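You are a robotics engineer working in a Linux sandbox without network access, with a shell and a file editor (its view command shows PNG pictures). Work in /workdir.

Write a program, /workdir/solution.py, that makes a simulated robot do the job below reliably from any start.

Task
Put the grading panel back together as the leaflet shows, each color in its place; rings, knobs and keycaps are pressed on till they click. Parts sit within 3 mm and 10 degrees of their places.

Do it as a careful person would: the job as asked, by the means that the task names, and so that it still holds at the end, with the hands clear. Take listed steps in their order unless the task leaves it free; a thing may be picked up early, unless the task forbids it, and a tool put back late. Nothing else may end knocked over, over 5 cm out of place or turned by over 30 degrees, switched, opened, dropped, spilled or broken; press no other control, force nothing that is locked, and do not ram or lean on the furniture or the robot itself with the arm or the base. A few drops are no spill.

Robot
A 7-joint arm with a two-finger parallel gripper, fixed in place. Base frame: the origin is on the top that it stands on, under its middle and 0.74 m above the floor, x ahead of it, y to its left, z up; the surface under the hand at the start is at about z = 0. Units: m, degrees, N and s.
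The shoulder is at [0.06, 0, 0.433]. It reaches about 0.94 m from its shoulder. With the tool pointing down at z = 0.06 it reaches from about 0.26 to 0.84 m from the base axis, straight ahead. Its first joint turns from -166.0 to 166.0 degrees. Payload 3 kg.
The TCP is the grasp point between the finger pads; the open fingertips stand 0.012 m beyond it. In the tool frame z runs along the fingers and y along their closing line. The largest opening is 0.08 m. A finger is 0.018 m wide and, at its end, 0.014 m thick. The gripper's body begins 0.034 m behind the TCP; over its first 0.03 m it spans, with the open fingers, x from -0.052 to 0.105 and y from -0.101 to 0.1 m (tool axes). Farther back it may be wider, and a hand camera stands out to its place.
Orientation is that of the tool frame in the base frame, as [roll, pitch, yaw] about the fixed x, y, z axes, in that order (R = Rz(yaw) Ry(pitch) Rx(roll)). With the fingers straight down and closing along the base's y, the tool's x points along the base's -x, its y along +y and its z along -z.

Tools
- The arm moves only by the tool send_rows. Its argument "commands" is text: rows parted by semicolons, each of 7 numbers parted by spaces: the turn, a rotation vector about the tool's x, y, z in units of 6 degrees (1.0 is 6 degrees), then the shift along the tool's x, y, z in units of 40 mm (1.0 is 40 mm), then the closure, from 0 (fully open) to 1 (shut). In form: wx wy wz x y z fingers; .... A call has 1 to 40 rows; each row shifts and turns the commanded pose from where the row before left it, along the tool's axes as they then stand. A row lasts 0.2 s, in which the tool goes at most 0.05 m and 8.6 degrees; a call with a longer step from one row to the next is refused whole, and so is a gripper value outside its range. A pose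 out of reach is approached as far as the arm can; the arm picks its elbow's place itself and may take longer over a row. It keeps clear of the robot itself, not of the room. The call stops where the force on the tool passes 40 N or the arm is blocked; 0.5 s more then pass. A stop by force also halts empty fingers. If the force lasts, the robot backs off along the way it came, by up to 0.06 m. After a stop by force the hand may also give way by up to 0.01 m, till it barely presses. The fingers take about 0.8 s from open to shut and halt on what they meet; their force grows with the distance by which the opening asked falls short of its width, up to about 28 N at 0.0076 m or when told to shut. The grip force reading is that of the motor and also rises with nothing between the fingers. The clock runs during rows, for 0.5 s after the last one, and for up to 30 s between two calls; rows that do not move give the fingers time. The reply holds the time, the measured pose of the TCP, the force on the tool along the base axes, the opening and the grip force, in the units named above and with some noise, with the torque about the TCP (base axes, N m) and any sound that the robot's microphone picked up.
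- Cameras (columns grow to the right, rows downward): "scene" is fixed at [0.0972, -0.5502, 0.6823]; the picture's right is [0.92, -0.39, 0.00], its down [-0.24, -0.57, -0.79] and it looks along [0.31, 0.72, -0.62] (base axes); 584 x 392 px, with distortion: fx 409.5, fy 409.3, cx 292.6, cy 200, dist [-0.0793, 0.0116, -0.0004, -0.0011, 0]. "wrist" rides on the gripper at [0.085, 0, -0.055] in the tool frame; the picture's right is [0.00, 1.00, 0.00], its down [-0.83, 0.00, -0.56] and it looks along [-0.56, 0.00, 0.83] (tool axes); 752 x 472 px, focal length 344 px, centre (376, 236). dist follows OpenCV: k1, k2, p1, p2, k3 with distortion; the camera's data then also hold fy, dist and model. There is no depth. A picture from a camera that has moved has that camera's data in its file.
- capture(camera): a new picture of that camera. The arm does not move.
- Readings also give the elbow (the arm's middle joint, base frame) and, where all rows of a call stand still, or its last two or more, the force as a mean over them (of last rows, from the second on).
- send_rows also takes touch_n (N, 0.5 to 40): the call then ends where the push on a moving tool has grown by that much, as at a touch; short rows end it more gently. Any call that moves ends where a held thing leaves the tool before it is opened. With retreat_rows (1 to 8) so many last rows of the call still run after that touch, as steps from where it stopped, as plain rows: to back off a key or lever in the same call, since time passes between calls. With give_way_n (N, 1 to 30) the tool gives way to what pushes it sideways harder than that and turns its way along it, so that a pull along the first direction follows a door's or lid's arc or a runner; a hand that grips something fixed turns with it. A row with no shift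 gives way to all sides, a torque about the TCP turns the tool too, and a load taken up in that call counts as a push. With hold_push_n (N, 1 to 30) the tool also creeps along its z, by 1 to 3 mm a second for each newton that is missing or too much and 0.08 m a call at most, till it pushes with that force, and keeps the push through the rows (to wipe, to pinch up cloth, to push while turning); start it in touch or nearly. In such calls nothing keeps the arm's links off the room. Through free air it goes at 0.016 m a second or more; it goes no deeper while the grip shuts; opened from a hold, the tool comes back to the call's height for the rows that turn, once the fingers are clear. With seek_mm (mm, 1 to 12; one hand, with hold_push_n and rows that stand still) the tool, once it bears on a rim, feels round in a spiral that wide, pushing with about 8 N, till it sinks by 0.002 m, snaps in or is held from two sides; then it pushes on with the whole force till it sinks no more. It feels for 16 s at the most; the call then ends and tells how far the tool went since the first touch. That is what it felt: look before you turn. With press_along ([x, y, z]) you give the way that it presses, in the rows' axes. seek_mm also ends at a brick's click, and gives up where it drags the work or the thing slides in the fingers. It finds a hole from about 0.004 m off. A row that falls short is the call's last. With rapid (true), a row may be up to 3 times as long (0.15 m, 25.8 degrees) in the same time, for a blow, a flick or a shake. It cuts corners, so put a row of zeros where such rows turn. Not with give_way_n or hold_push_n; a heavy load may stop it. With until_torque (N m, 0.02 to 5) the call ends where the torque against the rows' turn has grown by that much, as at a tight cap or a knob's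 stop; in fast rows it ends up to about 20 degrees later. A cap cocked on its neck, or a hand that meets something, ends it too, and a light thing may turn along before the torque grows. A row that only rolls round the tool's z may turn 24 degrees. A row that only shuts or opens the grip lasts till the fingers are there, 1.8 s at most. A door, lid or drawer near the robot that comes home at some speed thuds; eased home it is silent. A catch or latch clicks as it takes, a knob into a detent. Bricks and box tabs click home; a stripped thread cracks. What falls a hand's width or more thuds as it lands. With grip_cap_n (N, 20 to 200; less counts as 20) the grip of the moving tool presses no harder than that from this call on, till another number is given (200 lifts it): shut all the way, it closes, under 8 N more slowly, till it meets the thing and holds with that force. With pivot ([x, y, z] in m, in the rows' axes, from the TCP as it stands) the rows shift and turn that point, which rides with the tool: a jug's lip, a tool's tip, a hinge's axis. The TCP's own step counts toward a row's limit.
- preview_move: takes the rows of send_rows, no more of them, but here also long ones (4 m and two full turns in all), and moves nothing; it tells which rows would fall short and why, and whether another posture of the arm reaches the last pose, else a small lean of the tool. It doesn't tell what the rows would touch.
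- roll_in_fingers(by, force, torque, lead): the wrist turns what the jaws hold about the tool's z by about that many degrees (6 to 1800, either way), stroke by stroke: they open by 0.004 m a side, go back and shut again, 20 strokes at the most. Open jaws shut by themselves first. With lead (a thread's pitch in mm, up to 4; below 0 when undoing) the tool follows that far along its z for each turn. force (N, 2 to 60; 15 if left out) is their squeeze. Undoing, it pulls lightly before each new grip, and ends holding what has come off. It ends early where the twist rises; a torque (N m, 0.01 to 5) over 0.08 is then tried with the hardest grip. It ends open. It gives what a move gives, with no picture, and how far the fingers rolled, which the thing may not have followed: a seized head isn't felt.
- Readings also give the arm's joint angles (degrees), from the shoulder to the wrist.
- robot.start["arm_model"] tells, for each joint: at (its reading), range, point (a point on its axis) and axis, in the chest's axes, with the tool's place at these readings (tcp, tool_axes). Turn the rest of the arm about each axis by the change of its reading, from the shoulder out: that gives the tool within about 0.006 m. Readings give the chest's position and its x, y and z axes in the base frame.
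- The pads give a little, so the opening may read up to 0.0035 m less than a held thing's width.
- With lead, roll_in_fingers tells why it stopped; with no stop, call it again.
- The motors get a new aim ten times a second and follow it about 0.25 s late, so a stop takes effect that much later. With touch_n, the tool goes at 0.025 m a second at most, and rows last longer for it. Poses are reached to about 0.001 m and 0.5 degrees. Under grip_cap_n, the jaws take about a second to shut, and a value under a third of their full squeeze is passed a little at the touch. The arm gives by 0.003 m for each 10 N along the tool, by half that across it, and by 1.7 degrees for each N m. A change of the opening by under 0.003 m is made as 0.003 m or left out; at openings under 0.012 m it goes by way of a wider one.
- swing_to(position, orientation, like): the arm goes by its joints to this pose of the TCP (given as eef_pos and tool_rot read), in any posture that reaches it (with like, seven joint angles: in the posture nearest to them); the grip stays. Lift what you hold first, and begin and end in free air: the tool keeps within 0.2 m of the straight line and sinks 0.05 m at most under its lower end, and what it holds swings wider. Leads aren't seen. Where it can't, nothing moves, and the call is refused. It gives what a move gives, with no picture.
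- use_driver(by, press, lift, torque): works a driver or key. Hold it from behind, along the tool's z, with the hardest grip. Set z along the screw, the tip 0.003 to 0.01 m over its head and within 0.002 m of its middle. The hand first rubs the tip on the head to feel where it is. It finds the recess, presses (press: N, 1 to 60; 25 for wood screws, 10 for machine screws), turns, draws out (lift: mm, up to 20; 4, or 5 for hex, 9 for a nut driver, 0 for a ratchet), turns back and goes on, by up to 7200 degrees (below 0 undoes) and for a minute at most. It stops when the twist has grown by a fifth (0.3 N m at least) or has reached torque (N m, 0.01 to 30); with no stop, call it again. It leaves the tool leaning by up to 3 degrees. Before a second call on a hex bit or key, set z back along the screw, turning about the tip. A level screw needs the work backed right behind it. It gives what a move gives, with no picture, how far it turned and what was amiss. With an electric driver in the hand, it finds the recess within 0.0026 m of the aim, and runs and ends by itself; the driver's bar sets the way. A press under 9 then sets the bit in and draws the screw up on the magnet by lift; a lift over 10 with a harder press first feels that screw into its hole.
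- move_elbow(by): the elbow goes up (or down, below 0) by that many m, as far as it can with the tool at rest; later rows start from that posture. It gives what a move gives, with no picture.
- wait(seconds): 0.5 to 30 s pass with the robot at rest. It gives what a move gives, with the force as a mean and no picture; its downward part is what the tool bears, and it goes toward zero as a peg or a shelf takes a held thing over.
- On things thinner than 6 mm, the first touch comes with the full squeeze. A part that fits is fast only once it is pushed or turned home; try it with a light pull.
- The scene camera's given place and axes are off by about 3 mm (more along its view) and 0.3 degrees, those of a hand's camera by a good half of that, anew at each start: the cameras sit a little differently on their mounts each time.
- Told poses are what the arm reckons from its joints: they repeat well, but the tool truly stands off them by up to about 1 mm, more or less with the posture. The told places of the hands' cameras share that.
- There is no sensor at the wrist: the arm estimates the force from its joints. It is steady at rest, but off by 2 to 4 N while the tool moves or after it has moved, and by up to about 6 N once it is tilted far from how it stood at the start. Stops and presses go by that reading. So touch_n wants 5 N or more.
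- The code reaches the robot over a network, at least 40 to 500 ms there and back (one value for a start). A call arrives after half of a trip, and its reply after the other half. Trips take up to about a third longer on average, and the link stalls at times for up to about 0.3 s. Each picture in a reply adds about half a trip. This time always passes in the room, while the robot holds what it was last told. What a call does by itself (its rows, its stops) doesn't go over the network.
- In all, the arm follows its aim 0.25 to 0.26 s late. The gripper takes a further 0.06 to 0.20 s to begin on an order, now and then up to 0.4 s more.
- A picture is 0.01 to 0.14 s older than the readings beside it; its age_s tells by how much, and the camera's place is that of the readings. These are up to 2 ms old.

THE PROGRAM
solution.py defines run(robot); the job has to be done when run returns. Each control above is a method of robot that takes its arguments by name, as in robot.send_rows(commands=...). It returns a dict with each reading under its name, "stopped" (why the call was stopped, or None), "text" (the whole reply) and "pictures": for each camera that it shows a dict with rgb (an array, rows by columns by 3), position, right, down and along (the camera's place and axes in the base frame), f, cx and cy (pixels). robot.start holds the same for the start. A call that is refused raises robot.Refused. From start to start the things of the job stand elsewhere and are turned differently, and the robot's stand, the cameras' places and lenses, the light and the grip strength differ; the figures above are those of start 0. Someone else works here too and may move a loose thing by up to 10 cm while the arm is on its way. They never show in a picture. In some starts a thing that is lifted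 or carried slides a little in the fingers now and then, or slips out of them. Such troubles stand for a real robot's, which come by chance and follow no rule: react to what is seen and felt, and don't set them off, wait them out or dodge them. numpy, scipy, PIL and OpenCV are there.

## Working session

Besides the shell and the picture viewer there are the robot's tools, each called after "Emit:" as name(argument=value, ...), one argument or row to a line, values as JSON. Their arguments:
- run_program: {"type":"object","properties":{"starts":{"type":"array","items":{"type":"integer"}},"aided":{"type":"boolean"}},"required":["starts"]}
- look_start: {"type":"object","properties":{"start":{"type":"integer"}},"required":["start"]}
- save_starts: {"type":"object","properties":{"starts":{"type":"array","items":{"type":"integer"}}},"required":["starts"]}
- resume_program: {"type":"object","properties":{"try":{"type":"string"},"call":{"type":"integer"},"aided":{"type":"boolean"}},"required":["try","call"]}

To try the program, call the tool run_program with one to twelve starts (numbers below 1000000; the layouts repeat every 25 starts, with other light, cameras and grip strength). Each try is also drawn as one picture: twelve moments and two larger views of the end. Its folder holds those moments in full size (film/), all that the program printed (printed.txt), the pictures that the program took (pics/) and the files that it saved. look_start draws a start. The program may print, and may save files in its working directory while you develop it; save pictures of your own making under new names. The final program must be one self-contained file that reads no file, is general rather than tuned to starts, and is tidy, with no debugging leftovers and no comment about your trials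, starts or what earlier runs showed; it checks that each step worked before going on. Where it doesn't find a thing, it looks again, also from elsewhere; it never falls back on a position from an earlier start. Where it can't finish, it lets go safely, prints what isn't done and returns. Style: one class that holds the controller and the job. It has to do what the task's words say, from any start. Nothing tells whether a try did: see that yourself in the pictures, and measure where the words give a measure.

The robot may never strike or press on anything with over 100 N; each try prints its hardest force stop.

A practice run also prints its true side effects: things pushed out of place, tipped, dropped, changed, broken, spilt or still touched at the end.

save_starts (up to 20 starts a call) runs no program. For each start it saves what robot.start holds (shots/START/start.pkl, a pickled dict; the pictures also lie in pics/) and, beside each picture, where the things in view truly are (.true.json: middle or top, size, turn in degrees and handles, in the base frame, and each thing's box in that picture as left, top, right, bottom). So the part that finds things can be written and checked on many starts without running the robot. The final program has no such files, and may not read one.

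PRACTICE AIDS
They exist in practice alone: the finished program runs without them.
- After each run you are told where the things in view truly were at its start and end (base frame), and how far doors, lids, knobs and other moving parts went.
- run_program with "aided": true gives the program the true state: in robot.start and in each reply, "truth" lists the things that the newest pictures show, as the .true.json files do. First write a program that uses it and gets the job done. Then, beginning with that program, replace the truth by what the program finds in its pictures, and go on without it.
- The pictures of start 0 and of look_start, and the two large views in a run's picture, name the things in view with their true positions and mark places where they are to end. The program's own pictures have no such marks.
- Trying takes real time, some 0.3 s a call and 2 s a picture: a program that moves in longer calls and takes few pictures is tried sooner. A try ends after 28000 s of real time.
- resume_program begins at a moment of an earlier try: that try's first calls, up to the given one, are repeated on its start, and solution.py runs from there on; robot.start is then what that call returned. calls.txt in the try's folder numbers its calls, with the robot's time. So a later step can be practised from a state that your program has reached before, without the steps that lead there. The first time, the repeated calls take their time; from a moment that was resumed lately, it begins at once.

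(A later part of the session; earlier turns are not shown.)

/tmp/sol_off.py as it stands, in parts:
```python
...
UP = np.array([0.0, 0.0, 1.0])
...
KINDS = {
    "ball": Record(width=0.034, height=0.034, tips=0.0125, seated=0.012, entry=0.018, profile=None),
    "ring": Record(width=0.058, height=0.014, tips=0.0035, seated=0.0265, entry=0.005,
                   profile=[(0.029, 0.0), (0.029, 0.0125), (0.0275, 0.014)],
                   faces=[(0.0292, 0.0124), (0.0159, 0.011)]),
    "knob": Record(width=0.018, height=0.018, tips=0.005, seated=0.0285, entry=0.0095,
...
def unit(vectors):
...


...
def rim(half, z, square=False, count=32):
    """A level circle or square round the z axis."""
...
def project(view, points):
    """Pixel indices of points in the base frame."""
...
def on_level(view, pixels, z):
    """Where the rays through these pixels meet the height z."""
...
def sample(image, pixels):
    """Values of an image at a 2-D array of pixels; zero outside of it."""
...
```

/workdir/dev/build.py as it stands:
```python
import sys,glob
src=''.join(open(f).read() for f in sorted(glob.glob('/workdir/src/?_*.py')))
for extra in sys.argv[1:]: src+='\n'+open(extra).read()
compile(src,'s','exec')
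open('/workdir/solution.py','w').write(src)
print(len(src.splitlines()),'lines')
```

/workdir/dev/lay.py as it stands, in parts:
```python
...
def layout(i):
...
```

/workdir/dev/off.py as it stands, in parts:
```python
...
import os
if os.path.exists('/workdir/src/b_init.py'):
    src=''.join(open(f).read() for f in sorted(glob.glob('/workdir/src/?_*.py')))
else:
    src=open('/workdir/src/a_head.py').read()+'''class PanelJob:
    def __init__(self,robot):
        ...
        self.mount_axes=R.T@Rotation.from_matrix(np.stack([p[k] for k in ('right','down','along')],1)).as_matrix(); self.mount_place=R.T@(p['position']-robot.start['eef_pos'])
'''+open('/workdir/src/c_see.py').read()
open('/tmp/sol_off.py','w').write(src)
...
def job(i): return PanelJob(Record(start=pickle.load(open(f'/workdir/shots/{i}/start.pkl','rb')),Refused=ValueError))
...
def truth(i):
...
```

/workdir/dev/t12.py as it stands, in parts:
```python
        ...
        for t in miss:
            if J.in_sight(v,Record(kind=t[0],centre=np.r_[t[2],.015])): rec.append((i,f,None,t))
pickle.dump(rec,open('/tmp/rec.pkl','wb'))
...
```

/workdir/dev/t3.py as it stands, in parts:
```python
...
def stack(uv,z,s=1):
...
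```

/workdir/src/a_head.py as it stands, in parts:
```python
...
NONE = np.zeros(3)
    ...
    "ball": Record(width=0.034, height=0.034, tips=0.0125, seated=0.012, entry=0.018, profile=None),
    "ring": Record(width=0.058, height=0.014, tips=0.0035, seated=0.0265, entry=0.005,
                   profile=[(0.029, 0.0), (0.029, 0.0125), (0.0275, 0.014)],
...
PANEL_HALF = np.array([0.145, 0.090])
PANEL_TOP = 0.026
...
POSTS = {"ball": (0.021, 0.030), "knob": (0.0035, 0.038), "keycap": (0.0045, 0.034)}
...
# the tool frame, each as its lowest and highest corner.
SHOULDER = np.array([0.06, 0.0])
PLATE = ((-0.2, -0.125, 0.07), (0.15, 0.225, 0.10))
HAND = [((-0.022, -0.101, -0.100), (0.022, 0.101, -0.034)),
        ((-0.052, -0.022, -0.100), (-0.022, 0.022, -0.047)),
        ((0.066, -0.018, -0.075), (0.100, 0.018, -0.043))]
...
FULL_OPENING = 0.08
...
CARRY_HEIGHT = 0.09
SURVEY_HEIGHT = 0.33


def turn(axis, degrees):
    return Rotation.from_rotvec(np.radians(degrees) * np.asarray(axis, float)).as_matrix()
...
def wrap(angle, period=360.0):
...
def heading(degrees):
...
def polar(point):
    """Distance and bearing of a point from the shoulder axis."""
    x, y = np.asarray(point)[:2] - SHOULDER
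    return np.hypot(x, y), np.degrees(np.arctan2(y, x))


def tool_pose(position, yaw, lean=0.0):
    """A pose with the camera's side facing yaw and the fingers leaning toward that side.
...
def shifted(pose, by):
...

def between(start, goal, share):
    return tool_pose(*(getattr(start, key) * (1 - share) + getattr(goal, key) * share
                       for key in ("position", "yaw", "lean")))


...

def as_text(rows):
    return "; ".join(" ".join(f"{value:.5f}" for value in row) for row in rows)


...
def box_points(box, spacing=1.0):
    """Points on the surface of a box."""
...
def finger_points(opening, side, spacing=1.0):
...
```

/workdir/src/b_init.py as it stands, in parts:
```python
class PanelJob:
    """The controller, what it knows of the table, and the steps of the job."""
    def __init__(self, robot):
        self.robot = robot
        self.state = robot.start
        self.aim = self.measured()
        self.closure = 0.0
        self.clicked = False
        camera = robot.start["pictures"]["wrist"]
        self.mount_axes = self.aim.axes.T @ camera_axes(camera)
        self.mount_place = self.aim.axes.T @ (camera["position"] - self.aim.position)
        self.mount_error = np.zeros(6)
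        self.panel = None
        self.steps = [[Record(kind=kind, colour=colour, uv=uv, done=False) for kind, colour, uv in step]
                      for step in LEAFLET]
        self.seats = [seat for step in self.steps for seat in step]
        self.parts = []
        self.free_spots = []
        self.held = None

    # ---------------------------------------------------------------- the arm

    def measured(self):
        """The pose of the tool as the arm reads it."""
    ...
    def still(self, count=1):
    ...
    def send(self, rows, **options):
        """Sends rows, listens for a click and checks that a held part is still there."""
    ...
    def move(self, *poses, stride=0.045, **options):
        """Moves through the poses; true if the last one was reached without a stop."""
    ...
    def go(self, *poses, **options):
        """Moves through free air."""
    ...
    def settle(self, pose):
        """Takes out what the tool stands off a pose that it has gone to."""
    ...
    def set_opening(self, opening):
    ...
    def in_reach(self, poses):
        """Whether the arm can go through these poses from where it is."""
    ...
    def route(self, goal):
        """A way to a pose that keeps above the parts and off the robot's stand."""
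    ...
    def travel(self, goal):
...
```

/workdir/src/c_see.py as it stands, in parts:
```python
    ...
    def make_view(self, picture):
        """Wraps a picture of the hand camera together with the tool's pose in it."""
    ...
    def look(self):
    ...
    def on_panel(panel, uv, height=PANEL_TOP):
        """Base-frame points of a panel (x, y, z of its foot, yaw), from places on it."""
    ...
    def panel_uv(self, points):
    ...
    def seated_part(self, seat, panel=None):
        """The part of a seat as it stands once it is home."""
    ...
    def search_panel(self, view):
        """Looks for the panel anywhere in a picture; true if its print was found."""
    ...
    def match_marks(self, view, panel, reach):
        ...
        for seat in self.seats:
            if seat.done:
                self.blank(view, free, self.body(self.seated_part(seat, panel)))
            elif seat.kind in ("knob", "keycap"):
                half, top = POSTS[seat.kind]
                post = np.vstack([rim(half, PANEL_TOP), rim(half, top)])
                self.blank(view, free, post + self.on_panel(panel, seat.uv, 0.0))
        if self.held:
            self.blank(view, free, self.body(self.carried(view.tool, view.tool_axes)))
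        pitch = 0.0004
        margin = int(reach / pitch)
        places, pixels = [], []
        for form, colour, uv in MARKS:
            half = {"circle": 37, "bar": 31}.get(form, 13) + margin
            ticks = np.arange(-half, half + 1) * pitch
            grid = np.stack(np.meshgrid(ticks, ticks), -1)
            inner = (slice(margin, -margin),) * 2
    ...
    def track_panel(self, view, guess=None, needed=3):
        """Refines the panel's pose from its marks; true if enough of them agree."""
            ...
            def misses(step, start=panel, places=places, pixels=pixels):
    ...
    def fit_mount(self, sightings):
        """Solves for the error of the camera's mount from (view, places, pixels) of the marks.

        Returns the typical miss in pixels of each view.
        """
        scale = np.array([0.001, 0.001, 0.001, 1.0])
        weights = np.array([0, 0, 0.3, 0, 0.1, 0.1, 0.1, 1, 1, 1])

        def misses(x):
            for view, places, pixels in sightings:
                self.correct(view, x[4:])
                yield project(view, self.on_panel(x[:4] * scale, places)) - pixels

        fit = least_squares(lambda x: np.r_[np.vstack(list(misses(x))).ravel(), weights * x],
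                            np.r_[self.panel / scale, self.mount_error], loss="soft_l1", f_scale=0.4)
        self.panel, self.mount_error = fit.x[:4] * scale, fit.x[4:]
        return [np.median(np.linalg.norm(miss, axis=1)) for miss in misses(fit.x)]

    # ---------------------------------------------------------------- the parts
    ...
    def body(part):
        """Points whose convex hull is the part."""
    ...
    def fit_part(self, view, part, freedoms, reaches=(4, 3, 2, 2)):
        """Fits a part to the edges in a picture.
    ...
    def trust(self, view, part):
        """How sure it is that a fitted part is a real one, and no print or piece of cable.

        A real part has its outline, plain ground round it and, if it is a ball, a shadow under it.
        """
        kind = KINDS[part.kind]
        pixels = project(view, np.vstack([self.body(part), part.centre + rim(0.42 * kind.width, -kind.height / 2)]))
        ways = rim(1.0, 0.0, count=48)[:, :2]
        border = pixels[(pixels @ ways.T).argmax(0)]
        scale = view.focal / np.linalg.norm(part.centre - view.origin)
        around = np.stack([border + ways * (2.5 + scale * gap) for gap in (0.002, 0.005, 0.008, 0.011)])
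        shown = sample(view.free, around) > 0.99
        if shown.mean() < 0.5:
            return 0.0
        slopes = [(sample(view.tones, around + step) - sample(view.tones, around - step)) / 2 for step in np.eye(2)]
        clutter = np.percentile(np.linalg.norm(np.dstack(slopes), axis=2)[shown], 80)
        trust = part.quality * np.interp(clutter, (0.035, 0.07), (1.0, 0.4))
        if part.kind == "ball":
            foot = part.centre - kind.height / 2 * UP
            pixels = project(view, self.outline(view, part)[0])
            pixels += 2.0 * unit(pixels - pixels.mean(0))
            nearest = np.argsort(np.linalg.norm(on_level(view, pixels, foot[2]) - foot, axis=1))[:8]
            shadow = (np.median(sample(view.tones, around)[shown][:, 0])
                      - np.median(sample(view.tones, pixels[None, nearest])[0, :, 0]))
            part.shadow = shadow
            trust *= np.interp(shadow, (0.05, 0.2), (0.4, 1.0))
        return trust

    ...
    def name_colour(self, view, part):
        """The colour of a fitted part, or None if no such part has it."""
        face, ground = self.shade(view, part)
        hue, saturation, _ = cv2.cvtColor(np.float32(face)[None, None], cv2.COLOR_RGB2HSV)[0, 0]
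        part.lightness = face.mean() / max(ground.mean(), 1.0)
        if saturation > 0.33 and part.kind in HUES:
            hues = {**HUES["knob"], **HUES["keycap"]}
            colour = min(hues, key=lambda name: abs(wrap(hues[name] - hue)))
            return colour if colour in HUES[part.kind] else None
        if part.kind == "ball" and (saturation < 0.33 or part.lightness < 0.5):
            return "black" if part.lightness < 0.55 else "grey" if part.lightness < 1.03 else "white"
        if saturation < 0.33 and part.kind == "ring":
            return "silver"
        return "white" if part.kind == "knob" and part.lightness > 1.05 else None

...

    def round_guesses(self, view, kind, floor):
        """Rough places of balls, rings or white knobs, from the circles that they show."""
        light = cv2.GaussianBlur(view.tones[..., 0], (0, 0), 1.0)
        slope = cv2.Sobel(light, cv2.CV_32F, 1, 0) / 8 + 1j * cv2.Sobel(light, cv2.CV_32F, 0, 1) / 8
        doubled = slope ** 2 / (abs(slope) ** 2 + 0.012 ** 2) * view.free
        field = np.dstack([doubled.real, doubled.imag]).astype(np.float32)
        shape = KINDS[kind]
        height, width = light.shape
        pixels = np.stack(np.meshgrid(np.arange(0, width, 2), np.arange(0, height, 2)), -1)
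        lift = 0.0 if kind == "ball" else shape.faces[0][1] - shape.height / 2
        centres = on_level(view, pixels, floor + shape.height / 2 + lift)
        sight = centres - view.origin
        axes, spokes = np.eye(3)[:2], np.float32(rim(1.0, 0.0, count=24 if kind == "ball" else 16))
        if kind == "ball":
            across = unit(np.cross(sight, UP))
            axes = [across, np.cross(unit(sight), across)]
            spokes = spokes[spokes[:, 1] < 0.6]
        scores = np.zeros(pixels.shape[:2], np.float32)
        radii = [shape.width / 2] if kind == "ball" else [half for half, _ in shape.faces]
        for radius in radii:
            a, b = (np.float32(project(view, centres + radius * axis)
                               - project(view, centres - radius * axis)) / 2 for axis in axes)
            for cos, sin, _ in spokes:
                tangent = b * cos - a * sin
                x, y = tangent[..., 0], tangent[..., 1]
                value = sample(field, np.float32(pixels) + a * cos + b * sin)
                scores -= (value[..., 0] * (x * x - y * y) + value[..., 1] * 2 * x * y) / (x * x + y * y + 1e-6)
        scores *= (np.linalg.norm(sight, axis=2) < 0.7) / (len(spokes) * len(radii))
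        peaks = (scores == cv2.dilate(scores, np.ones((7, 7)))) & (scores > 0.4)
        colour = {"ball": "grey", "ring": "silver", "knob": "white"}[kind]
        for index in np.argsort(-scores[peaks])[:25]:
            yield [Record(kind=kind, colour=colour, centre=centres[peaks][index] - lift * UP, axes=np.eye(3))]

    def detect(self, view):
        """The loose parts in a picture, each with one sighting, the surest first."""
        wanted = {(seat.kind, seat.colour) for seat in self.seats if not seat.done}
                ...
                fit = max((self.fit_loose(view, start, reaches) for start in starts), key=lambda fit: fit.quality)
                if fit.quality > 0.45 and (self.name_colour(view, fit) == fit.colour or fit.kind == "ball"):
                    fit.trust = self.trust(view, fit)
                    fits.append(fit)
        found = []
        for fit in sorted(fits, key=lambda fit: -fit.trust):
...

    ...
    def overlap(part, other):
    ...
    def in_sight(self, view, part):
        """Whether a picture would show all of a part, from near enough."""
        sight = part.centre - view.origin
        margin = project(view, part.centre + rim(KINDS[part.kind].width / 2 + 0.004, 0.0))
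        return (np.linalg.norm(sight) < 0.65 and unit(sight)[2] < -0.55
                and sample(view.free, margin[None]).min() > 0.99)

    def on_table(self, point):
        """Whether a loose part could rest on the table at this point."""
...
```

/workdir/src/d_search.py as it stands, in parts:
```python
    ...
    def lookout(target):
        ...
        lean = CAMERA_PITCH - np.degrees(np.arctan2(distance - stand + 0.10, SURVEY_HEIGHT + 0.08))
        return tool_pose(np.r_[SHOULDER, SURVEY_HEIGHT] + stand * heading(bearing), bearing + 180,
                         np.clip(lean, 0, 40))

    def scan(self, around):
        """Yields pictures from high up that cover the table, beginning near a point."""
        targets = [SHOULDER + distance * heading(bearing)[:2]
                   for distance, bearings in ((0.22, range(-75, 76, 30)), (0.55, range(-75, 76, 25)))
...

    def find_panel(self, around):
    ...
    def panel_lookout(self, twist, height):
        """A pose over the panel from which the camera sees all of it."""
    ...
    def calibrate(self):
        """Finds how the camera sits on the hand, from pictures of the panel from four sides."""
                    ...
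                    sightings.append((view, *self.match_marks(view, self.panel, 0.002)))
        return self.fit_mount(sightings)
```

View /workdir/dev/a.jpg

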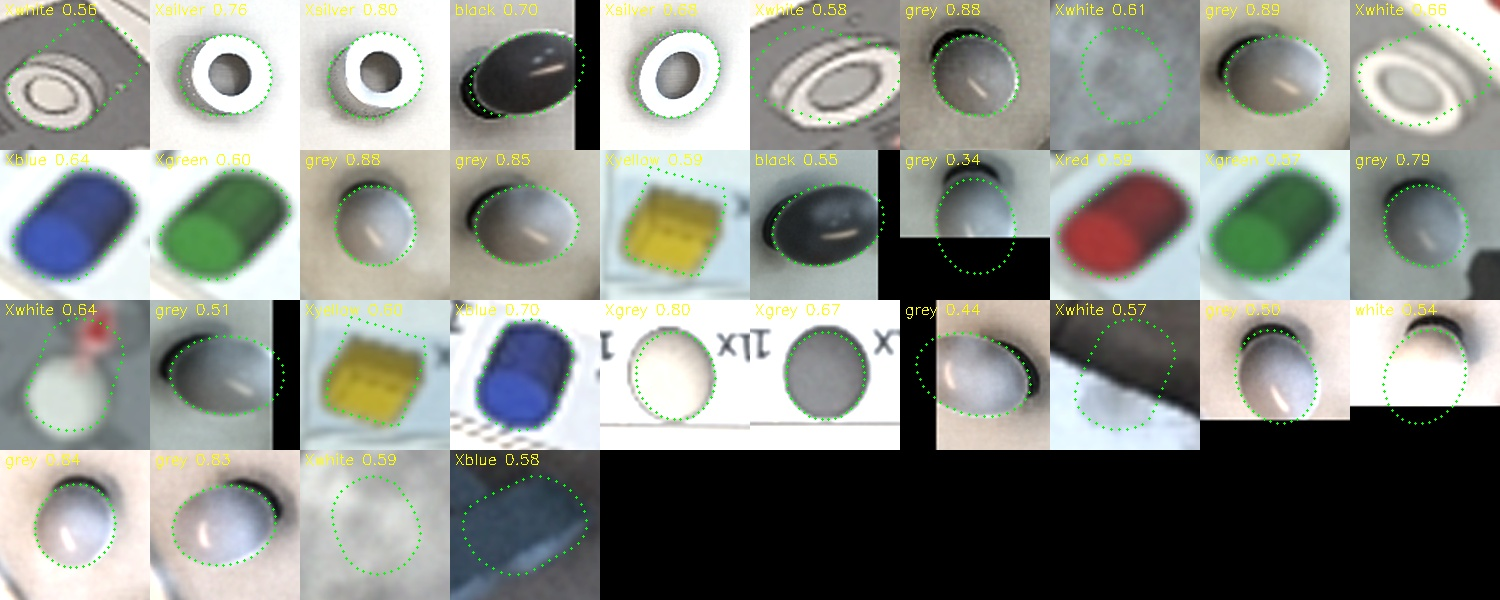

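```bash
cd /workdir; python3 - <<'EOF'
p='/workdir/src/c_see.py'; s=open(p).read()
a=s.index('    def round_guesses'); b=s.index('    def detect')
s=s[:a]+'''    def round_guesses(self, view, kind, floor):
        """Rough places of balls, rings or white knobs, from the circles that they show."""
        image = cv2.GaussianBlur(view.tones, (0, 0), 0.8)
        slopes = (cv2.Sobel(image, cv2.CV_32F, 1, 0) + 1j * cv2.Sobel(image, cv2.CV_32F, 0, 1)) / 8
        energy = (abs(slopes) ** 2).sum(2)
        doubled = (slopes ** 2).sum(2) / (energy + 0.007 ** 2) * view.free
        field = np.float32(np.dstack([doubled.real, doubled.imag]))
        busy = cv2.blur(np.float32(energy / (energy + 0.04 ** 2)), (5, 5))
        shape = KINDS[kind]
        radii, height = ([shape.width / 2], shape.height / 2) if kind == "ball" else (
            [half for half, _ in shape.faces], shape.faces[0][1])
        pixels = np.float32(np.stack(np.meshgrid(*[np.arange(0, n, 2) for n in busy.shape[::-1]]), -1))
        centres = on_level(view, pixels, floor + height)
        sight = centres - view.origin
        axes, spokes = np.eye(3)[:2], np.float32(rim(1.0, 0.0, count=20))
        if kind == "ball":
            across = unit(np.cross(sight, UP))
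            axes, spokes = [across, np.cross(unit(sight), across)], spokes[spokes[:, 1] < 0.7]
        a, b = (np.float32(project(view, centres + 0.001 * axis) - pixels) * 1000 for axis in axes)
        scores = np.zeros(pixels.shape[:2], np.float32)
        for cos, sin, _ in spokes:
            spoke = a * cos + b * sin
            x, y = np.moveaxis(unit(b * cos - a * sin), -1, 0)
            for radius in radii:
                value = sample(field, pixels + radius * spoke)
                scores -= (value[..., 0] * (x * x - y * y) + value[..., 1] * 2 * x * y) / len(radii)
            scores -= 0.6 * sample(busy, pixels + (radii[0] + 0.01) * spoke)
        scores *= (np.linalg.norm(sight, axis=2) < 0.7) / len(spokes)
        peaks = (scores == cv2.dilate(scores, np.ones((3, 3)))) & (scores > 0.3)
        colour = {"ball": "grey", "ring": "silver", "knob": "white"}[kind]
        for index in np.argsort(-scores[peaks])[:25]:
            centre = centres[peaks][index] + (shape.height / 2 - height) * UP
            yield [Record(kind=kind, colour=colour, centre=centre, axes=np.eye(3))]

'''+s[b:]
s=s.replace('''        margin = project(view, part.centre + rim(KINDS[part.kind].width / 2 + 0.004, 0.0))
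        return (np.linalg.norm(sight) < 0.65 and unit(sight)[2] < -0.55
                and sample(view.free, margin[None]).min() > 0.99)
''','''        border = project(view, part.centre + 1.2 * (self.body(part) - part.centre))
        return (np.linalg.norm(sight) < 0.65 and unit(sight)[2] < -0.55
                and sample(view.free, border[None]).min() > 0.99)
''')
s=s.replace('''                if fit.quality > 0.45 and (self.name_colour(view, fit) == fit.colour or fit.kind == "ball"):
                    fit.trust = self.trust(view, fit)
                    fits.append(fit)
''','''                colour = fit.quality > 0.45 and fit.shown > 0.6 and self.name_colour(view, fit)
                if colour == fit.colour or (colour and fit.kind == "ball"):
                    fit.trust = self.trust(view, fit)
                    fits.append(fit)
''')
s=s.replace("            part.shadow = shadow\n","")
open(p,'w').write(s)
EOF
cd dev; sed -i 's/Record(kind=t\[0\],centre=np.r_\[t\[2\],.015\])/Record(kind=t[0],centre=np.r_[t[2],.004+KINDS[t[0]].height\/2],axes=np.eye(3))/' t12.py; time python3 t12.py
```

```text
('ball', 'black') 33 t [0.62 0.64 0.74] L [0.22 0.3  0.47] sh [0. 0. 0.] bad 1 [0] miss []
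('ball', 'grey') 25 t [0.68 0.73 0.84] L [0.67 0.87 0.97] sh [0. 0. 0.] bad 23 [0.52 0.53 0.56 0.58 0.67 0.8 ] miss []
('ball', 'white') 31 t [0.78 0.9  0.97] L [1.11 1.35 1.52] sh [0. 0. 0.] bad 1 [0] miss []
('keycap', 'orange') 65 t [0.54 0.66 0.8 ] L [0.81 0.88 1.04] sh [0. 0. 0.] bad 1 [0.31] miss []
('keycap', 'purple') 77 t [0.62 0.73 0.88] L [0.66 0.75 0.85] sh [0. 0. 0.] bad 1 [0] miss []
('keycap', 'teal') 83 t [0.52 0.65 0.82] L [0.84 0.95 1.06] sh [0. 0. 0.] bad 8 [0.38 0.45 0.46 0.51 0.53 0.54] miss []
('keycap', 'yellow') 73 t [0.52 0.65 0.81] L [0.97 1.08 1.22] sh [0. 0. 0.] bad 8 [0.43 0.48 0.49 0.51 0.59 0.6 ] miss []
('knob', 'blue') 40 t [0.66 0.75 0.91] L [0.64 0.72 0.82] sh [0. 0. 0.] bad 7 [0.4  0.44 0.45 0.58 0.64 0.7 ] miss []
('knob', 'green') 30 t [0.59 0.63 0.84] L [0.57 0.62 0.72] sh [0. 0. 0.] bad 9 [0.37 0.37 0.38 0.45 0.57 0.6 ] miss []
('knob', 'red') 39 t [0.58 0.66 0.82] L [0.66 0.74 0.81] sh [0. 0. 0.] bad 10 [0.39 0.39 0.43 0.48 0.51 0.59] miss []
('knob', 'white') 118 t [0.75 0.89 0.96] L [1.26 1.49 1.62] sh [0. 0. 0.] bad 84 [0.56 0.58 0.59 0.61 0.64 0.66] miss []
('ring', 'silver') 42 t [0.69 0.78 0.86] L [0.87 1.18 1.65] sh [0. 0. 0.] bad 4 [0.53 0.68 0.76 0.8 ] miss []
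real	1m3.140s
user	0m57.596s
sys	0m2.639s
```

```bash
cd /workdir; python3 - <<'EOF'
p='/workdir/src/a_head.py'; s=open(p).read()
s=s.replace("tips=0.0035, seated=0.0265, entry=0.005","tips=0.005, seated=0.0265, entry=0.005")
s=s.replace('''SHOULDER = np.array([0.06, 0.0])
''','''SHOULDER = np.array([0.06, 0.0, 0.433])
''')
s=s.replace("x, y = np.asarray(point)[:2] - SHOULDER","x, y = np.asarray(point)[:2] - SHOULDER[:2]")
s=s.replace('''SURVEY_HEIGHT = 0.33
''','''SURVEY_HEIGHT = 0.33
LEANS = (0, 12, -12, 25, -25, 35, 45, 52)
FINGER_GAP = 0.007
''')
s=s.replace('''def between(start''','''def backed(pose, distance):
    return shifted(pose, -distance * pose.axes[:, 2])


def between(start''')
s=s.replace('''def as_text(rows):''','''def stretch(pose):
    """The least distance from the shoulder to the wrist with the tool at this pose."""
    x, y, z = pose.axes.T @ (backed(pose, 0.21).position - SHOULDER)
    return np.hypot(np.hypot(x, y) - 0.088, z)


def as_text(rows):''')
open(p,'w').write(s)
p='/workdir/src/d_search.py'; s=open(p).read()
s=s.replace("np.r_[SHOULDER, SURVEY_HEIGHT]","np.r_[SHOULDER[:2], SURVEY_HEIGHT]").replace("targets = [SHOULDER + distance * heading(bearing)[:2]","targets = [(SHOULDER + distance * heading(bearing))[:2]")
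s=s.replace('''        return self.fit_mount(sightings)
''','''        self.fit_mount(sightings)
        for view, _, _ in sightings:
            self.note(view)

    def note(self, view):
        """Brings the list of loose parts up to date with a picture."""
        found, unseen = [], self.parts
        for fit in self.detect(view):
            fit.range = np.linalg.norm(fit.centre - view.origin)
            fit.sightings = [Record(origin=view.origin, trust=fit.trust, lightness=fit.lightness)]
            part = next((part for part in unseen if self.same(part, fit)), fit)
            unseen = [other for other in unseen if other is not part]
            sightings = fit.sightings + [sighting for sighting in part.sightings
                                         if np.linalg.norm(sighting.origin - view.origin) > 0.04]
            if fit.range < 1.3 * part.range:
                vars(part).update(vars(fit))
            part.sightings, part.seen_from = sightings[:4], view.origin
            if part.kind == "ball":
                lightness = np.median([sighting.lightness for sighting in part.sightings])
                part.colour = "black" if lightness < 0.55 else "grey" if lightness < 1.05 else "white"
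            found.append(part)
        self.parts = found + [part for part in unseen if not self.in_sight(view, part)]

    @staticmethod
    def same(part, other):
        return (part.kind == other.kind and (part.kind == "ball" or part.colour == other.colour)
                and np.linalg.norm((part.centre - other.centre)[:2]) < 0.01)

    def sure_parts(self, seat=None):
        """The loose parts that were seen well from two places; with a seat, those that belong there."""
        return [part for part in self.parts if sum(sighting.trust > 0.5 for sighting in part.sightings) >= 2
                and (seat is None or (part.kind, part.colour) == (seat.kind, seat.colour))]

    def missing(self, seats):
        """Those of the seats for which too few parts are known."""
        return [seat for seat in seats if len(self.sure_parts(seat)) < sum(
            (other.kind, other.colour) == (seat.kind, seat.colour) for other in seats)]

    def survey(self, seats, around):
        """Looks over the table till a part for each of these seats is known."""
        views = self.scan(around)
        while self.missing(seats) and (view := next(views, None)):
            self.note(view)
''')
open(p,'w').write(s)
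p='/workdir/src/c_see.py'; s=open(p).read()
s=s.replace('''            return "black" if part.lightness < 0.55 else "grey" if part.lightness < 1.03 else "white"
''','''            return "grey"
''')
s=s.replace('''        """Solves for the error of the camera's mount from (view, places, pixels) of the marks.

        Returns the typical miss in pixels of each view.
        """''','''        """Solves for the error of the camera's mount from (view, places, pixels) of the marks."""''')
s=s.replace('''        return [np.median(np.linalg.norm(miss, axis=1)) for miss in misses(fit.x)]
''','')
s=s.replace('''self.body(self.carried(view.tool, view.tool_axes)))''','''self.body(self.carried(view)))''')
open(p,'w').write(s)
p='/workdir/src/b_init.py'; s=open(p).read()
s=s.replace('''        self.held = None
''','''        self.held = None
        self.last_place = None
''')
open(p,'w').write(s)
EOF
cat > src/e_plan.py <<'EOF'
    # ---------------------------------------------------------------- planning grips

    @staticmethod
    def grip_pose(part, yaw, lean):
        """The pose at which the pads lie on a part's axis, the fingertips just over its foot."""
        kind = KINDS[part.kind]
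        if part.kind == "keycap":
            yaw += wrap(np.degrees(np.arctan2(part.axes[1, 0], part.axes[0, 0])) - yaw, 90)
        pad = 0.009 * (np.cos(np.radians(lean)) + abs(np.sin(np.radians(lean))))
        return backed(tool_pose(part.centre + (kind.tips + pad - kind.height / 2) * UP, yaw, lean), 0.003)

    def obstacles(self, target):
        """Upright cylinders round what stands near a target, as rows of x, y, radius and top."""
        rows = [[*self.on_panel(self.panel, seat.uv)[:2], *POSTS[seat.kind]]
                for seat in self.seats if seat.kind in POSTS and not seat.done]
        for part in self.sure_parts() + [self.seated_part(seat) for seat in self.seats if seat.done]:
            kind = KINDS[part.kind]
            radius = kind.width * (0.62 if part.kind == "keycap" else 0.5)
            rows.append([*part.centre[:2], radius, part.centre[2] + kind.height / 2])
        rows = np.reshape(rows, (-1, 4))
        distance = np.linalg.norm(rows[:, :2] - target.centre[:2], axis=1)
        return rows[(distance > 0.004) & (distance < 0.2)]

    def clearance(self, target, pose):
        """The least room round the hand, open for a part, on its way in to a pose."""
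        opening = KINDS[target.kind].width + 2 * FINGER_GAP
        fingers = np.vstack([finger_points(opening, side, 0.006) for side in (-1, 1)])
        hand = np.vstack([box_points(box, 0.008) for box in HAND])
        points = np.vstack([fingers, hand]) @ pose.axes.T + pose.position
        way = np.vstack([points[::3] + step for step in (0.02 * UP, -0.03 * pose.axes[:, 2])] + [points])
        rooms = [np.maximum(PLATE[0] - way, way - PLATE[1]).max(1).min() - 0.002]
        low = points[points[:, 2] < 0.065]
        for x, y, radius, top in self.obstacles(target):
            rooms.append(np.maximum(np.hypot(low[:, 0] - x, low[:, 1] - y) - radius, low[:, 2] - top).min())
        beside = (abs(self.panel_uv(points)) - PANEL_HALF).max(1)
        over_panel = np.maximum(beside, points[:, 2] - PANEL_TOP)
        rooms.append(over_panel.min() + 0.008 * (beside[0] < 0))
        rooms.append(min(over_panel[len(fingers):].min(), points[len(fingers):, 2].min() - 0.008))
        return min(rooms)

    def grips(self, target, leans=LEANS):
        """The poses at which the hand has room to hold a part, the easiest first."""
        poses = []
        for lean in leans:
            for yaw in range(0, 360, 90 if target.kind == "keycap" else 15):
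                pose = self.grip_pose(target, yaw, lean)
                if 80 < pose.twist < 375 and stretch(pose) < 0.708:
                    room = self.clearance(target, pose)
                    cramped = max(0.0, 0.24 - polar(backed(pose, 0.21).position)[0])
                    pose.cost = (abs(lean) / 10 + 0.5 * (lean < 0) + abs(pose.twist - 180) / 180
                                 + max(0.0, 0.01 - room) / 0.004 + cramped / 0.04)
                    if room > 0.002:
                        poses.append(pose)
        return sorted(poses, key=lambda pose: pose.cost)

    def reachable(self, pose):
        """Whether the arm gets to a grip by way of its hovering pose, with a little to spare."""
        if not hasattr(pose, "reachable"):
            inward = -0.004 * heading(polar(pose.position)[1])
            pose.reachable = self.in_reach(self.route(backed(pose, 0.06)) + [
                shifted(pose, 0.02 * UP), pose, shifted(pose, inward - 0.003 * UP)])
        return pose.reachable

    def pair(self, picks, places):
        """The easiest pick for which there is a place with the same lean."""
        pairs = [(pick, place) for pick in picks for place in places if pick.lean == place.lean]
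        for pick, place in sorted(pairs, key=lambda pair: pair[0].cost + pair[1].cost):
            if self.reachable(pick) and self.reachable(place):
                return pick
        return None

EOF
cat > src/f_job.py <<'EOF'
    # ---------------------------------------------------------------- handling a part

    def carried(self, view):
        """The held part as it should stand in a picture."""
        return Record(kind=self.held.kind, colour=self.held.colour, axes=view.tool_axes @ self.held.axes,
                      centre=view.tool + view.tool_axes @ self.held.centre)

    def holding_pose(self, target, yaw):
        """The pose at which the held part stands where the target does."""
        pose = self.grip_pose(target, yaw, self.held.lean)
        return tool_pose(target.centre - pose.axes @ self.held.centre, pose.yaw, pose.lean)

    def pick_up(self, part, grip):
        """Looks at a part from just above and from between the fingers, then takes it."""
        kind = KINDS[part.kind]
        self.last_place = part.centre
        self.closure = 1 - (kind.width + 2 * FINGER_GAP) / FULL_OPENING
        self.travel(backed(grip, 0.06))
        above = self.look()
        self.note(above)
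        if part.seen_from is not above.origin:
            self.forget(part)
            raise RuntimeError("the part is no longer where it was seen")
        grip = self.grip_pose(part, grip.yaw, grip.lean)
        if self.clearance(part, grip) < 0:
            raise RuntimeError("something stands in the hand's way")
        self.move(backed(grip, 0.035), grip, touch_n=10)
        if np.linalg.norm(self.aim.position - grip.position) > 0.004:
            raise RuntimeError("the hand met something on its way to the part")
        freedoms = [(0.001 * unit(part.centre - above.origin), NONE, 4),
                    ((0.001, 0, 0), NONE, 0.5), ((0, 0.001, 0), NONE, 0.5)]
        fit = self.fit_part(self.look(), part, freedoms, (8, 5, 3, 2, 2))
        if fit.quality < 0.35:
            self.forget(part)
            raise RuntimeError("the part is not between the fingers")
        grip = self.grip_pose(fit, grip.yaw, grip.lean)
        if np.linalg.norm(self.measured().position - grip.position) > 0.0015:
            self.move(grip, touch_n=10)
        self.set_opening(0.0)
        if not -0.0035 < self.state["opening"] - kind.width < 0.002:
            raise RuntimeError("the fingers did not close on the part as they should")
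        now = self.measured()
        self.held = Record(kind=part.kind, colour=part.colour, lean=grip.lean,
                           centre=now.axes.T @ (fit.centre - now.position) * (1, 0, 1),
                           axes=grip.axes.T @ turn(UP, grip.yaw))
        self.forget(part)
        self.free_spots.append(fit)
        self.go(shifted(grip, 0.012 * UP), backed(grip, 0.06))

    def forget(self, part):
        self.parts = [other for other in self.parts if other is not part]

    def check_grip(self, view):
        """Measures where the held part sits in the fingers."""
        x, y, z = view.tool_axes.T
        freedoms = [(0.001 * x, NONE, 2), (0.001 * z, NONE, 2), (0.001 * y, NONE, 0.3), (NONE, y, 2)]
        return self.fit_part(view, self.carried(view), freedoms, (8, 5, 3, 2, 2))

    def let_go(self):
        """Opens the fingers and backs the hand away."""
        width = KINDS[self.held.kind].width if self.held else self.state["opening"]
        self.held = None
        self.set_opening(width + 2 * FINGER_GAP)
        self.move(backed(self.aim, 0.055))

    def spot_grips(self, part, leans):
        """Poses for standing a part where an earlier one stood, in easy reach."""
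        spots = [spot for spot in self.free_spots if (spot.kind == "ball") == (part.kind == "ball")
                 and 0.23 < polar(spot.centre)[0] < 0.72 and self.on_table(spot.centre)
                 and not any(self.overlap(spot, other) for other in self.sure_parts())]
        poses = []
        for spot in sorted(spots, key=lambda spot: np.linalg.norm(spot.centre - part.centre))[:4]:
            rise = (KINDS[part.kind].height - KINDS[spot.kind].height) / 2
            target = Record(kind=part.kind, colour=part.colour, centre=spot.centre + rise * UP,
                            axes=turn(UP, polar(spot.centre)[1]))
            for pose in self.grips(target, leans):
                pose.target = target
                poses.append(pose)
        return sorted(poses, key=lambda pose: pose.cost)

    def set_down(self):
        """Stands the held part on a free spot, to be taken anew."""
        part = Record(kind=self.held.kind, colour=self.held.colour, centre=self.aim.position)
        place = next(filter(self.reachable, self.spot_grips(part, [self.held.lean])), None)
        if place is None:
            raise RuntimeError("there is no free spot for the part")
        target = place.target
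        pose = self.holding_pose(target, place.yaw)
        self.travel(backed(pose, 0.06))
        self.go(shifted(pose, 0.02 * UP))
        self.move(shifted(pose, -0.006 * UP), stride=0.003, touch_n=5)
        self.let_go()
        self.last_place = target.centre
        target.range, target.seen_from = np.inf, None
        target.sightings = [Record(origin=NONE, trust=1.0, lightness=self.lightness[target.colour])] * 2
        self.parts.append(target)

    def press(self, force, **options):
        """Pushes straight down with a force for two seconds."""
        down = [float(value) for value in self.aim.axes.T @ -UP]
        self.send(self.still(10), hold_push_n=force, press_along=down, **options)
        self.aim = self.measured()

    def put_on(self, seat, place):
        """Sets the held part on its seat and presses it till it clicks."""
        kind = KINDS[seat.kind]
        self.travel(backed(shifted(place, 0.02 * UP), 0.035))
        view = self.look()
        if not self.track_panel(view):
            raise RuntimeError("the panel is not where it was")
        self.check_grip(view)
        home = self.holding_pose(self.seated_part(seat), place.yaw)
        above = shifted(home, (kind.entry + 0.004) * UP)
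        self.go(above)
        self.settle(above)
        self.clicked = False
        if seat.kind == "ball":
            self.move(shifted(home, 0.007 * UP), stride=0.003, touch_n=6)
        else:
            self.move(shifted(home, -0.003 * UP), stride=0.003, touch_n=6)
            for force in (20, 27):
                if not self.clicked:
                    self.press(force)
        self.let_go()
        seat.done = self.clicked or seat.kind == "ball"

    # ---------------------------------------------------------------- the job

    def fetch(self, seat):
        """Picks up a part for a seat, if it can with a lean of the hand that suits the seat."""
        self.survey([seat], self.panel if self.last_place is None else self.last_place)
        parts = self.sure_parts(seat)
        if not parts:
            raise RuntimeError("the part was not found")
        part = min(parts, key=lambda part: abs(polar(part.centre)[0] - 0.45))
        picks = self.grips(part)
        pick = (self.pair(picks, self.seat_grips(seat))
                or self.pair(picks, self.spot_grips(part, {pick.lean for pick in picks})))
        if pick is None:
            raise RuntimeError("no grip on the part is in reach")
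        self.pick_up(part, pick)

    def seat_grips(self, seat):
        """The poses for holding a part on its seat; steep leans only if nothing else reaches it."""
        places = self.grips(self.seated_part(seat))
        gentle = [place for place in places if abs(place.lean) <= 25]
        return gentle if any(map(self.reachable, gentle)) else places

    def fill(self, seat):
        """Brings a part to a seat, starting over where something goes amiss."""
        for _ in range(6):
            try:
                if not self.held:
                    self.fetch(seat)
                places = [place for place in self.seat_grips(seat) if place.lean == self.held.lean]
                place = next(filter(self.reachable, places), None)
                if place:
                    self.put_on(seat, place)
                else:
                    self.set_down()
            except RuntimeError as trouble:
                print(f"{seat.colour} {seat.kind}: {trouble}")
                self.recover()
            if seat.done:
                return

    def recover(self):
        """Gets the hand clear after something went amiss."""
        if self.held and self.state["opening"] < 0.6 * KINDS[self.held.kind].width:
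            self.held = None
            self.last_place = self.aim.position
        if self.aim.position[2] < 0.06:
            if self.held:
                self.move(backed(shifted(self.aim, 0.02 * UP), 0.035))
            else:
                self.let_go()

    def run(self):
        if not self.search_panel(self.make_view(self.robot.start["pictures"]["wrist"])):
            self.find_panel(self.aim.position)
        self.calibrate()
        self.survey(self.seats, self.panel)
        for step in self.steps:
            for seat in sorted(step, key=lambda seat: polar(self.seated_part(seat).centre)[0]
                               * (seat.kind != "ball")):
                self.fill(seat)
        self.travel(self.panel_lookout(180, 0.19))
        self.look()
        for seat in self.seats:
            if not seat.done:
                print(f"Not done: a {seat.colour} {seat.kind} is not on its seat.")


def run(robot):
    PanelJob(robot).run()
EOF
python3 - <<'EOF'
p='/workdir/src/f_job.py'; s=open(p).read()
s=s.replace("lightness=self.lightness[target.colour])","lightness=self.held_lightness)")
s=s.replace("        self.forget(part)\n        self.free_spots","        self.held_lightness = part.lightness\n        self.forget(part)\n        self.free_spots")
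open(p,'w').write(s)
EOF
cat > dev/x_log.py <<'EOF'
import json as _json, time as _time, pickle as _pickle, traceback as _tb
_log=open('log.txt','w')
def _L(*a): print(*a,file=_log); _log.flush()
def _r(x,n=1): return [round(float(v),n) for v in np.ravel(x)]
_KNOWN=('stopped','text','t','eef_pos','tool_rot','wrist_force','wrist_torque','opening','grip_force','joint angles','elbow',"joints allow a turn about the tool's z of",'chest position','chest axes','truth','pictures','mean force')
class _Proxy:
    def __init__(s,r): s.r=r; s.start=r.start; s.Refused=r.Refused; s.n=0; s.truth=None; s.pics=0
    def __getattr__(s,name):
        def call(**k):
            s.n+=1
            try: r=getattr(s.r,name)(**k)
            except s.Refused as e: _L(s.n,name,'REFUSED',e); raise
            o={a:(b if not isinstance(b,list) else _r(b,2)) for a,b in k.items() if a!='commands'}
            if name=='capture':
                s.truth=r.get('truth'); _L(s.n,'capture')
            elif name=='preview_move': _L(s.n,'preview',len(k['commands'].split(';')),'ok' if 'fall short' not in r['text'] else r['text'][:260].replace('\n',' '))
            else: _L(s.n,name,len(k.get('commands','').split(';')),o,'t',r['t'],_r(np.array(r['eef_pos'])*1e3),r['tool_rot'],'F',r['wrist_force'],'op',r['opening'],r['grip_force'],'J',[int(j) for j in r['joint angles']],(r['stopped'] or '')[:110],{a:b for a,b in r.items() if a not in _KNOWN} or '')
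            return r
        return call
def _wrap(name,before=None,after=None):
    f=getattr(PanelJob,name)
    def g(self,*a,**k):
        if before: before(self,*a,**k)
        r=f(self,*a,**k)
        if after: after(self,r,*a,**k)
        return r
    setattr(PanelJob,name,g)
def _P(p): return 'pose %s yaw %.0f twist %.0f lean %.0f'%(_r(p.position*1e3),p.yaw,p.twist,p.lean)
def _near(J,c):
    T=J.robot.truth or []
    if isinstance(T,dict): T=T.get('things',[])
    T=[t for t in T if np.linalg.norm(np.array(t['centre'])-c)<.025]
    return [(t['name'],t['centre'],t['yaw'],t['tilt']) for t in T]
_wrap('fill',lambda J,s:_L('=== FILL',s.kind,s.colour,s.uv,_r(J.seated_part(s).centre*1e3)))
_wrap('pick_up',lambda J,p,g:_L('-- pick',p.kind,p.colour,_r(p.centre*1e3),_P(g)),lambda J,r,p,g:_L('   held',_r(J.held.centre*1e3,2),'hover',_r(p.centre*1e3),'q %.2f'%p.quality,'close',_r(J.free_spots[-1].centre*1e3),'q %.2f'%J.free_spots[-1].quality))
_wrap('put_on',lambda J,s,g,*a:_L('-- put',_P(g)),lambda J,r,s,g,*a:_L('   done',s.done))
_wrap('set_down',lambda J:_L('-- set_down'))
_wrap('recover',lambda J:_L('!! recover',_tb.format_exc().strip().splitlines()[-1]))
_wrap('track_panel',None,lambda J,r,*a,**k:_L('   panel',r,None if J.panel is None else _r(J.panel*[1e3,1e3,1e3,1],2)))
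_wrap('note',None,lambda J,r,v:_L('   note',len(J.parts),'sure',len(J.sure_parts()),'missing',[(s.colour,s.kind) for s in J.missing([s for s in J.seats if not s.done])][:5]))
_wrap('calibrate',None,lambda J,r:_L('   mount',_r(J.mount_error,2)))
_states=[]
def _after_look(J,v):
    J.robot.pics+=1
    _states.append(dict(call=J.robot.n,state={a:b for a,b in J.state.items() if a not in('pictures','text','truth')},panel=J.panel,err=J.mount_error,held=J.held and dict(vars(J.held)),done=[s.done for s in J.seats],parts=[dict(vars(p)) for p in J.parts],truth=J.robot.truth))
_wrap('look',None,_after_look)
_fp=PanelJob.check_grip
def _cg(J,v):
    c=J.carried(v); x,y,z=v.tool_axes.T
    f=J.fit_part(v,c,[(0.001*x,NONE,2),(0.001*z,NONE,2),(0.001*y,NONE,0.3),(NONE,y,2)],(8,5,3,2,2))
    _L('   inhand d',_r(v.tool_axes.T@(f.centre-c.centre)*1e3,2),'rot',_r(v.tool_axes.T@Rotation.from_matrix(f.axes@c.axes.T).as_rotvec(degrees=True)),'q %.2f'%f.quality,'at',_r(c.centre*1e3),_near(J,c.centre))
    return _fp(J,v)
PanelJob.check_grip=_cg
_run=run
def run(robot):
    t=_time.time(); p=_Proxy(robot)
    try: _run(p)
    finally:
        _pickle.dump(_states,open('states.pkl','wb')); print('calls',p.n,'pics',p.pics,'real %.0f s'%(_time.time()-t))
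EOF
python3 dev/build.py dev/x_log.py
cd dev; python3 - <<'EOF'
from off import *
import time
for i in (0,18,20,4):
    J=job(i); tp=layout(i)[0]; J.panel=np.r_[tp['centre'][:2],0,tp['yaw']]
    J.parts=[Record(kind=k,colour=c,centre=np.r_[xy,.004+KINDS[k].height/2],axes=turn(UP,room(i)[1]),sightings=[Record(trust=1)]*2) for k,c,xy in truth(i)]
    t=time.time()
    for p in J.parts:
        g=J.grips(p); print(i,p.kind,p.colour,np.round(polar(p.centre),2),len(g),[(x.lean,round(x.twist),round(x.cost,1)) for x in g[:3]]) if not g or g[0].lean else None
    for s in J.seats:
        g=J.grips(J.seated_part(s)); s.done=True; print(i,'seat',s.kind,s.colour,len(g),[(x.lean,round(x.twist),round(x.cost,1)) for x in g[:3]]) if not g or g[0].lean or g[0].cost>1.5 else None
    print(time.time()-t)
EOF
```

```text
1169 lines
0 keycap purple [0.13 9.03] 1 [(45, 176, np.float64(5.8))]
0 knob white [  0.13 -22.15] 7 [(45, 183, np.float64(5.1)), (45, 191, np.float64(5.1)), (45, 198, np.float64(5.2))]
0 keycap yellow [  0.17 -44.36] 2 [(45, 204, np.float64(5.9)), (45, 155, np.float64(6.2))]
0 keycap teal [0.18 6.35] 6 [(25, 176, np.float64(2.5)), (0, 354, np.float64(2.6)), (-12, 355, np.float64(3.2))]
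0 keycap orange [  0.21 -34.89] 4 [(25, 205, np.float64(2.7)), (35, 203, np.float64(3.6)), (45, 201, np.float64(5.4))]
0 seat keycap yellow 11 [(0, 251, np.float64(1.9)), (12, 244, np.float64(2.9)), (-12, 259, np.float64(3.5))]
0 seat keycap yellow 8 [(0, 246, np.float64(1.9)), (-12, 253, np.float64(3.0)), (12, 239, np.float64(3.2))]
0 seat keycap teal 8 [(0, 241, np.float64(1.8)), (12, 235, np.float64(2.1)), (-12, 247, np.float64(3.7))]
0 seat keycap teal 6 [(0, 236, np.float64(1.8)), (12, 231, np.float64(2.6)), (-12, 242, np.float64(3.7))]
0 seat keycap orange 5 [(0, 232, np.float64(1.8)), (12, 227, np.float64(3.1)), (-12, 237, np.float64(3.1))]
0 seat keycap orange 5 [(0, 228, np.float64(1.7)), (-12, 233, np.float64(2.6)), (12, 224, np.float64(3.1))]
0 seat keycap purple 7 [(0, 225, np.float64(1.7)), (12, 221, np.float64(2.3)), (25, 218, np.float64(3.3))]
0 seat keycap purple 7 [(0, 222, np.float64(1.7)), (12, 218, np.float64(2.8)), (-12, 226, np.float64(3.3))]
6.764563083648682
18 keycap purple [  0.15 -49.11] 0 []
18 knob white [  0.17 -73.68] 8 [(45, 187, np.float64(5.1)), (-25, 339, np.float64(5.5)), (-25, 359, np.float64(5.9))]
18 keycap yellow [  0.21 -90.89] 8 [(25, 212, np.float64(2.8)), (12, 218, np.float64(2.9)), (35, 209, np.float64(3.7))]
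18 keycap teal [  0.2  -48.37] 3 [(-12, 362, np.float64(4.5)), (35, 181, np.float64(4.8)), (45, 181, np.float64(5.9))]
18 knob white [  0.21 -67.47] 42 [(12, 212, np.float64(1.5)), (0, 337, np.float64(1.5)), (0, 352, np.float64(1.6))]
18 seat ball white 107 [(0, 178, np.float64(1.5)), (0, 193, np.float64(1.6)), (0, 163, np.float64(1.6))]
18 seat keycap yellow 8 [(0, 221, np.float64(1.7)), (12, 217, np.float64(2.8)), (-12, 225, np.float64(3.3))]
18 seat keycap yellow 7 [(0, 224, np.float64(1.7)), (12, 220, np.float64(2.3)), (25, 216, np.float64(3.3))]
18 seat keycap teal 6 [(0, 228, np.float64(1.7)), (-12, 234, np.float64(2.6)), (12, 223, np.float64(3.1))]
18 seat keycap teal 6 [(0, 232, np.float64(1.8)), (12, 227, np.float64(3.1)), (-12, 239, np.float64(3.2))]
18 seat keycap orange 6 [(0, 237, np.float64(1.8)), (12, 231, np.float64(2.6)), (-12, 244, np.float64(3.7))]
18 seat keycap orange 7 [(0, 243, np.float64(1.8)), (12, 236, np.float64(2.1)), (-12, 250, np.float64(3.7))]
18 seat keycap purple 8 [(0, 249, np.float64(1.9)), (-12, 257, np.float64(3.0)), (12, 241, np.float64(3.2))]
18 seat keycap purple 11 [(0, 255, np.float64(1.9)), (12, 247, np.float64(3.0)), (12, 84, np.float64(3.1))]
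6.136010408401489
20 keycap purple [ 0.18 43.92] 1 [(45, 156, np.float64(5.9))]
20 knob white [ 0.14 22.52] 10 [(45, 176, np.float64(5.1)), (45, 169, np.float64(5.1)), (45, 162, np.float64(5.2))]
20 keycap yellow [ 0.13 -7.38] 1 [(45, 184, np.float64(5.8))]
20 keycap orange [ 0.18 -5.22] 6 [(25, 184, np.float64(2.5)), (0, 365, np.float64(2.5)), (-12, 364, np.float64(3.1))]
20 seat knob white 23 [(25, 165, np.float64(2.6)), (25, 153, np.float64(2.6)), (25, 141, np.float64(2.7))]
20 seat knob white 0 []
20 seat keycap yellow 15 [(0, 145, np.float64(1.7)), (0, 325, np.float64(2.3)), (12, 148, np.float64(2.8))]
20 seat keycap yellow 11 [(0, 142, np.float64(1.7)), (12, 145, np.float64(2.3)), (0, 322, np.float64(2.3))]
20 seat keycap teal 13 [(0, 139, np.float64(1.6)), (0, 319, np.float64(2.2)), (12, 314, np.float64(2.6))]
20 seat keycap teal 12 [(0, 135, np.float64(1.7)), (0, 315, np.float64(2.3)), (12, 310, np.float64(3.1))]
20 seat keycap orange 11 [(0, 131, np.float64(1.8)), (0, 311, np.float64(2.2)), (12, 136, np.float64(2.6))]
20 seat keycap orange 8 [(0, 127, np.float64(1.7)), (12, 133, np.float64(2.1)), (0, 307, np.float64(2.1))]
20 seat keycap purple 0 []
20 seat keycap purple 0 []
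6.077450513839722
4 ring silver [  0.79 -22.  ] 30 [(12, 304, np.float64(1.9)), (-12, 140, np.float64(1.9)), (12, 320, np.float64(2.0))]
4 ring silver [  0.82 -27.5 ] 9 [(25, 341, np.float64(3.4)), (25, 357, np.float64(4.3)), (35, 340, np.float64(4.4))]
4 seat keycap yellow 15 [(0, 134, np.float64(1.8)), (0, 314, np.float64(2.2)), (12, 138, np.float64(2.8))]
4 seat keycap yellow 11 [(0, 137, np.float64(1.7)), (0, 317, np.float64(2.3)), (12, 313, np.float64(2.8))]
4 seat keycap teal 13 [(0, 140, np.float64(1.6)), (12, 143, np.float64(2.0)), (0, 320, np.float64(2.2))]
4 seat keycap teal 12 [(0, 142, np.float64(1.7)), (0, 322, np.float64(2.3)), (12, 145, np.float64(2.5))]
4 seat keycap orange 11 [(0, 145, np.float64(1.7)), (0, 325, np.float64(2.3)), (12, 147, np.float64(3.0))]
4 seat keycap orange 11 [(0, 147, np.float64(1.6)), (0, 327, np.float64(2.2)), (-12, 144, np.float64(2.5))]
4 seat keycap purple 11 [(0, 148, np.float64(1.7)), (12, 151, np.float64(2.2)), (0, 328, np.float64(2.3))]
4 seat keycap purple 12 [(0, 150, np.float64(1.7)), (0, 330, np.float64(2.3)), (12, 152, np.float64(2.7))]
5.55453634262085
```

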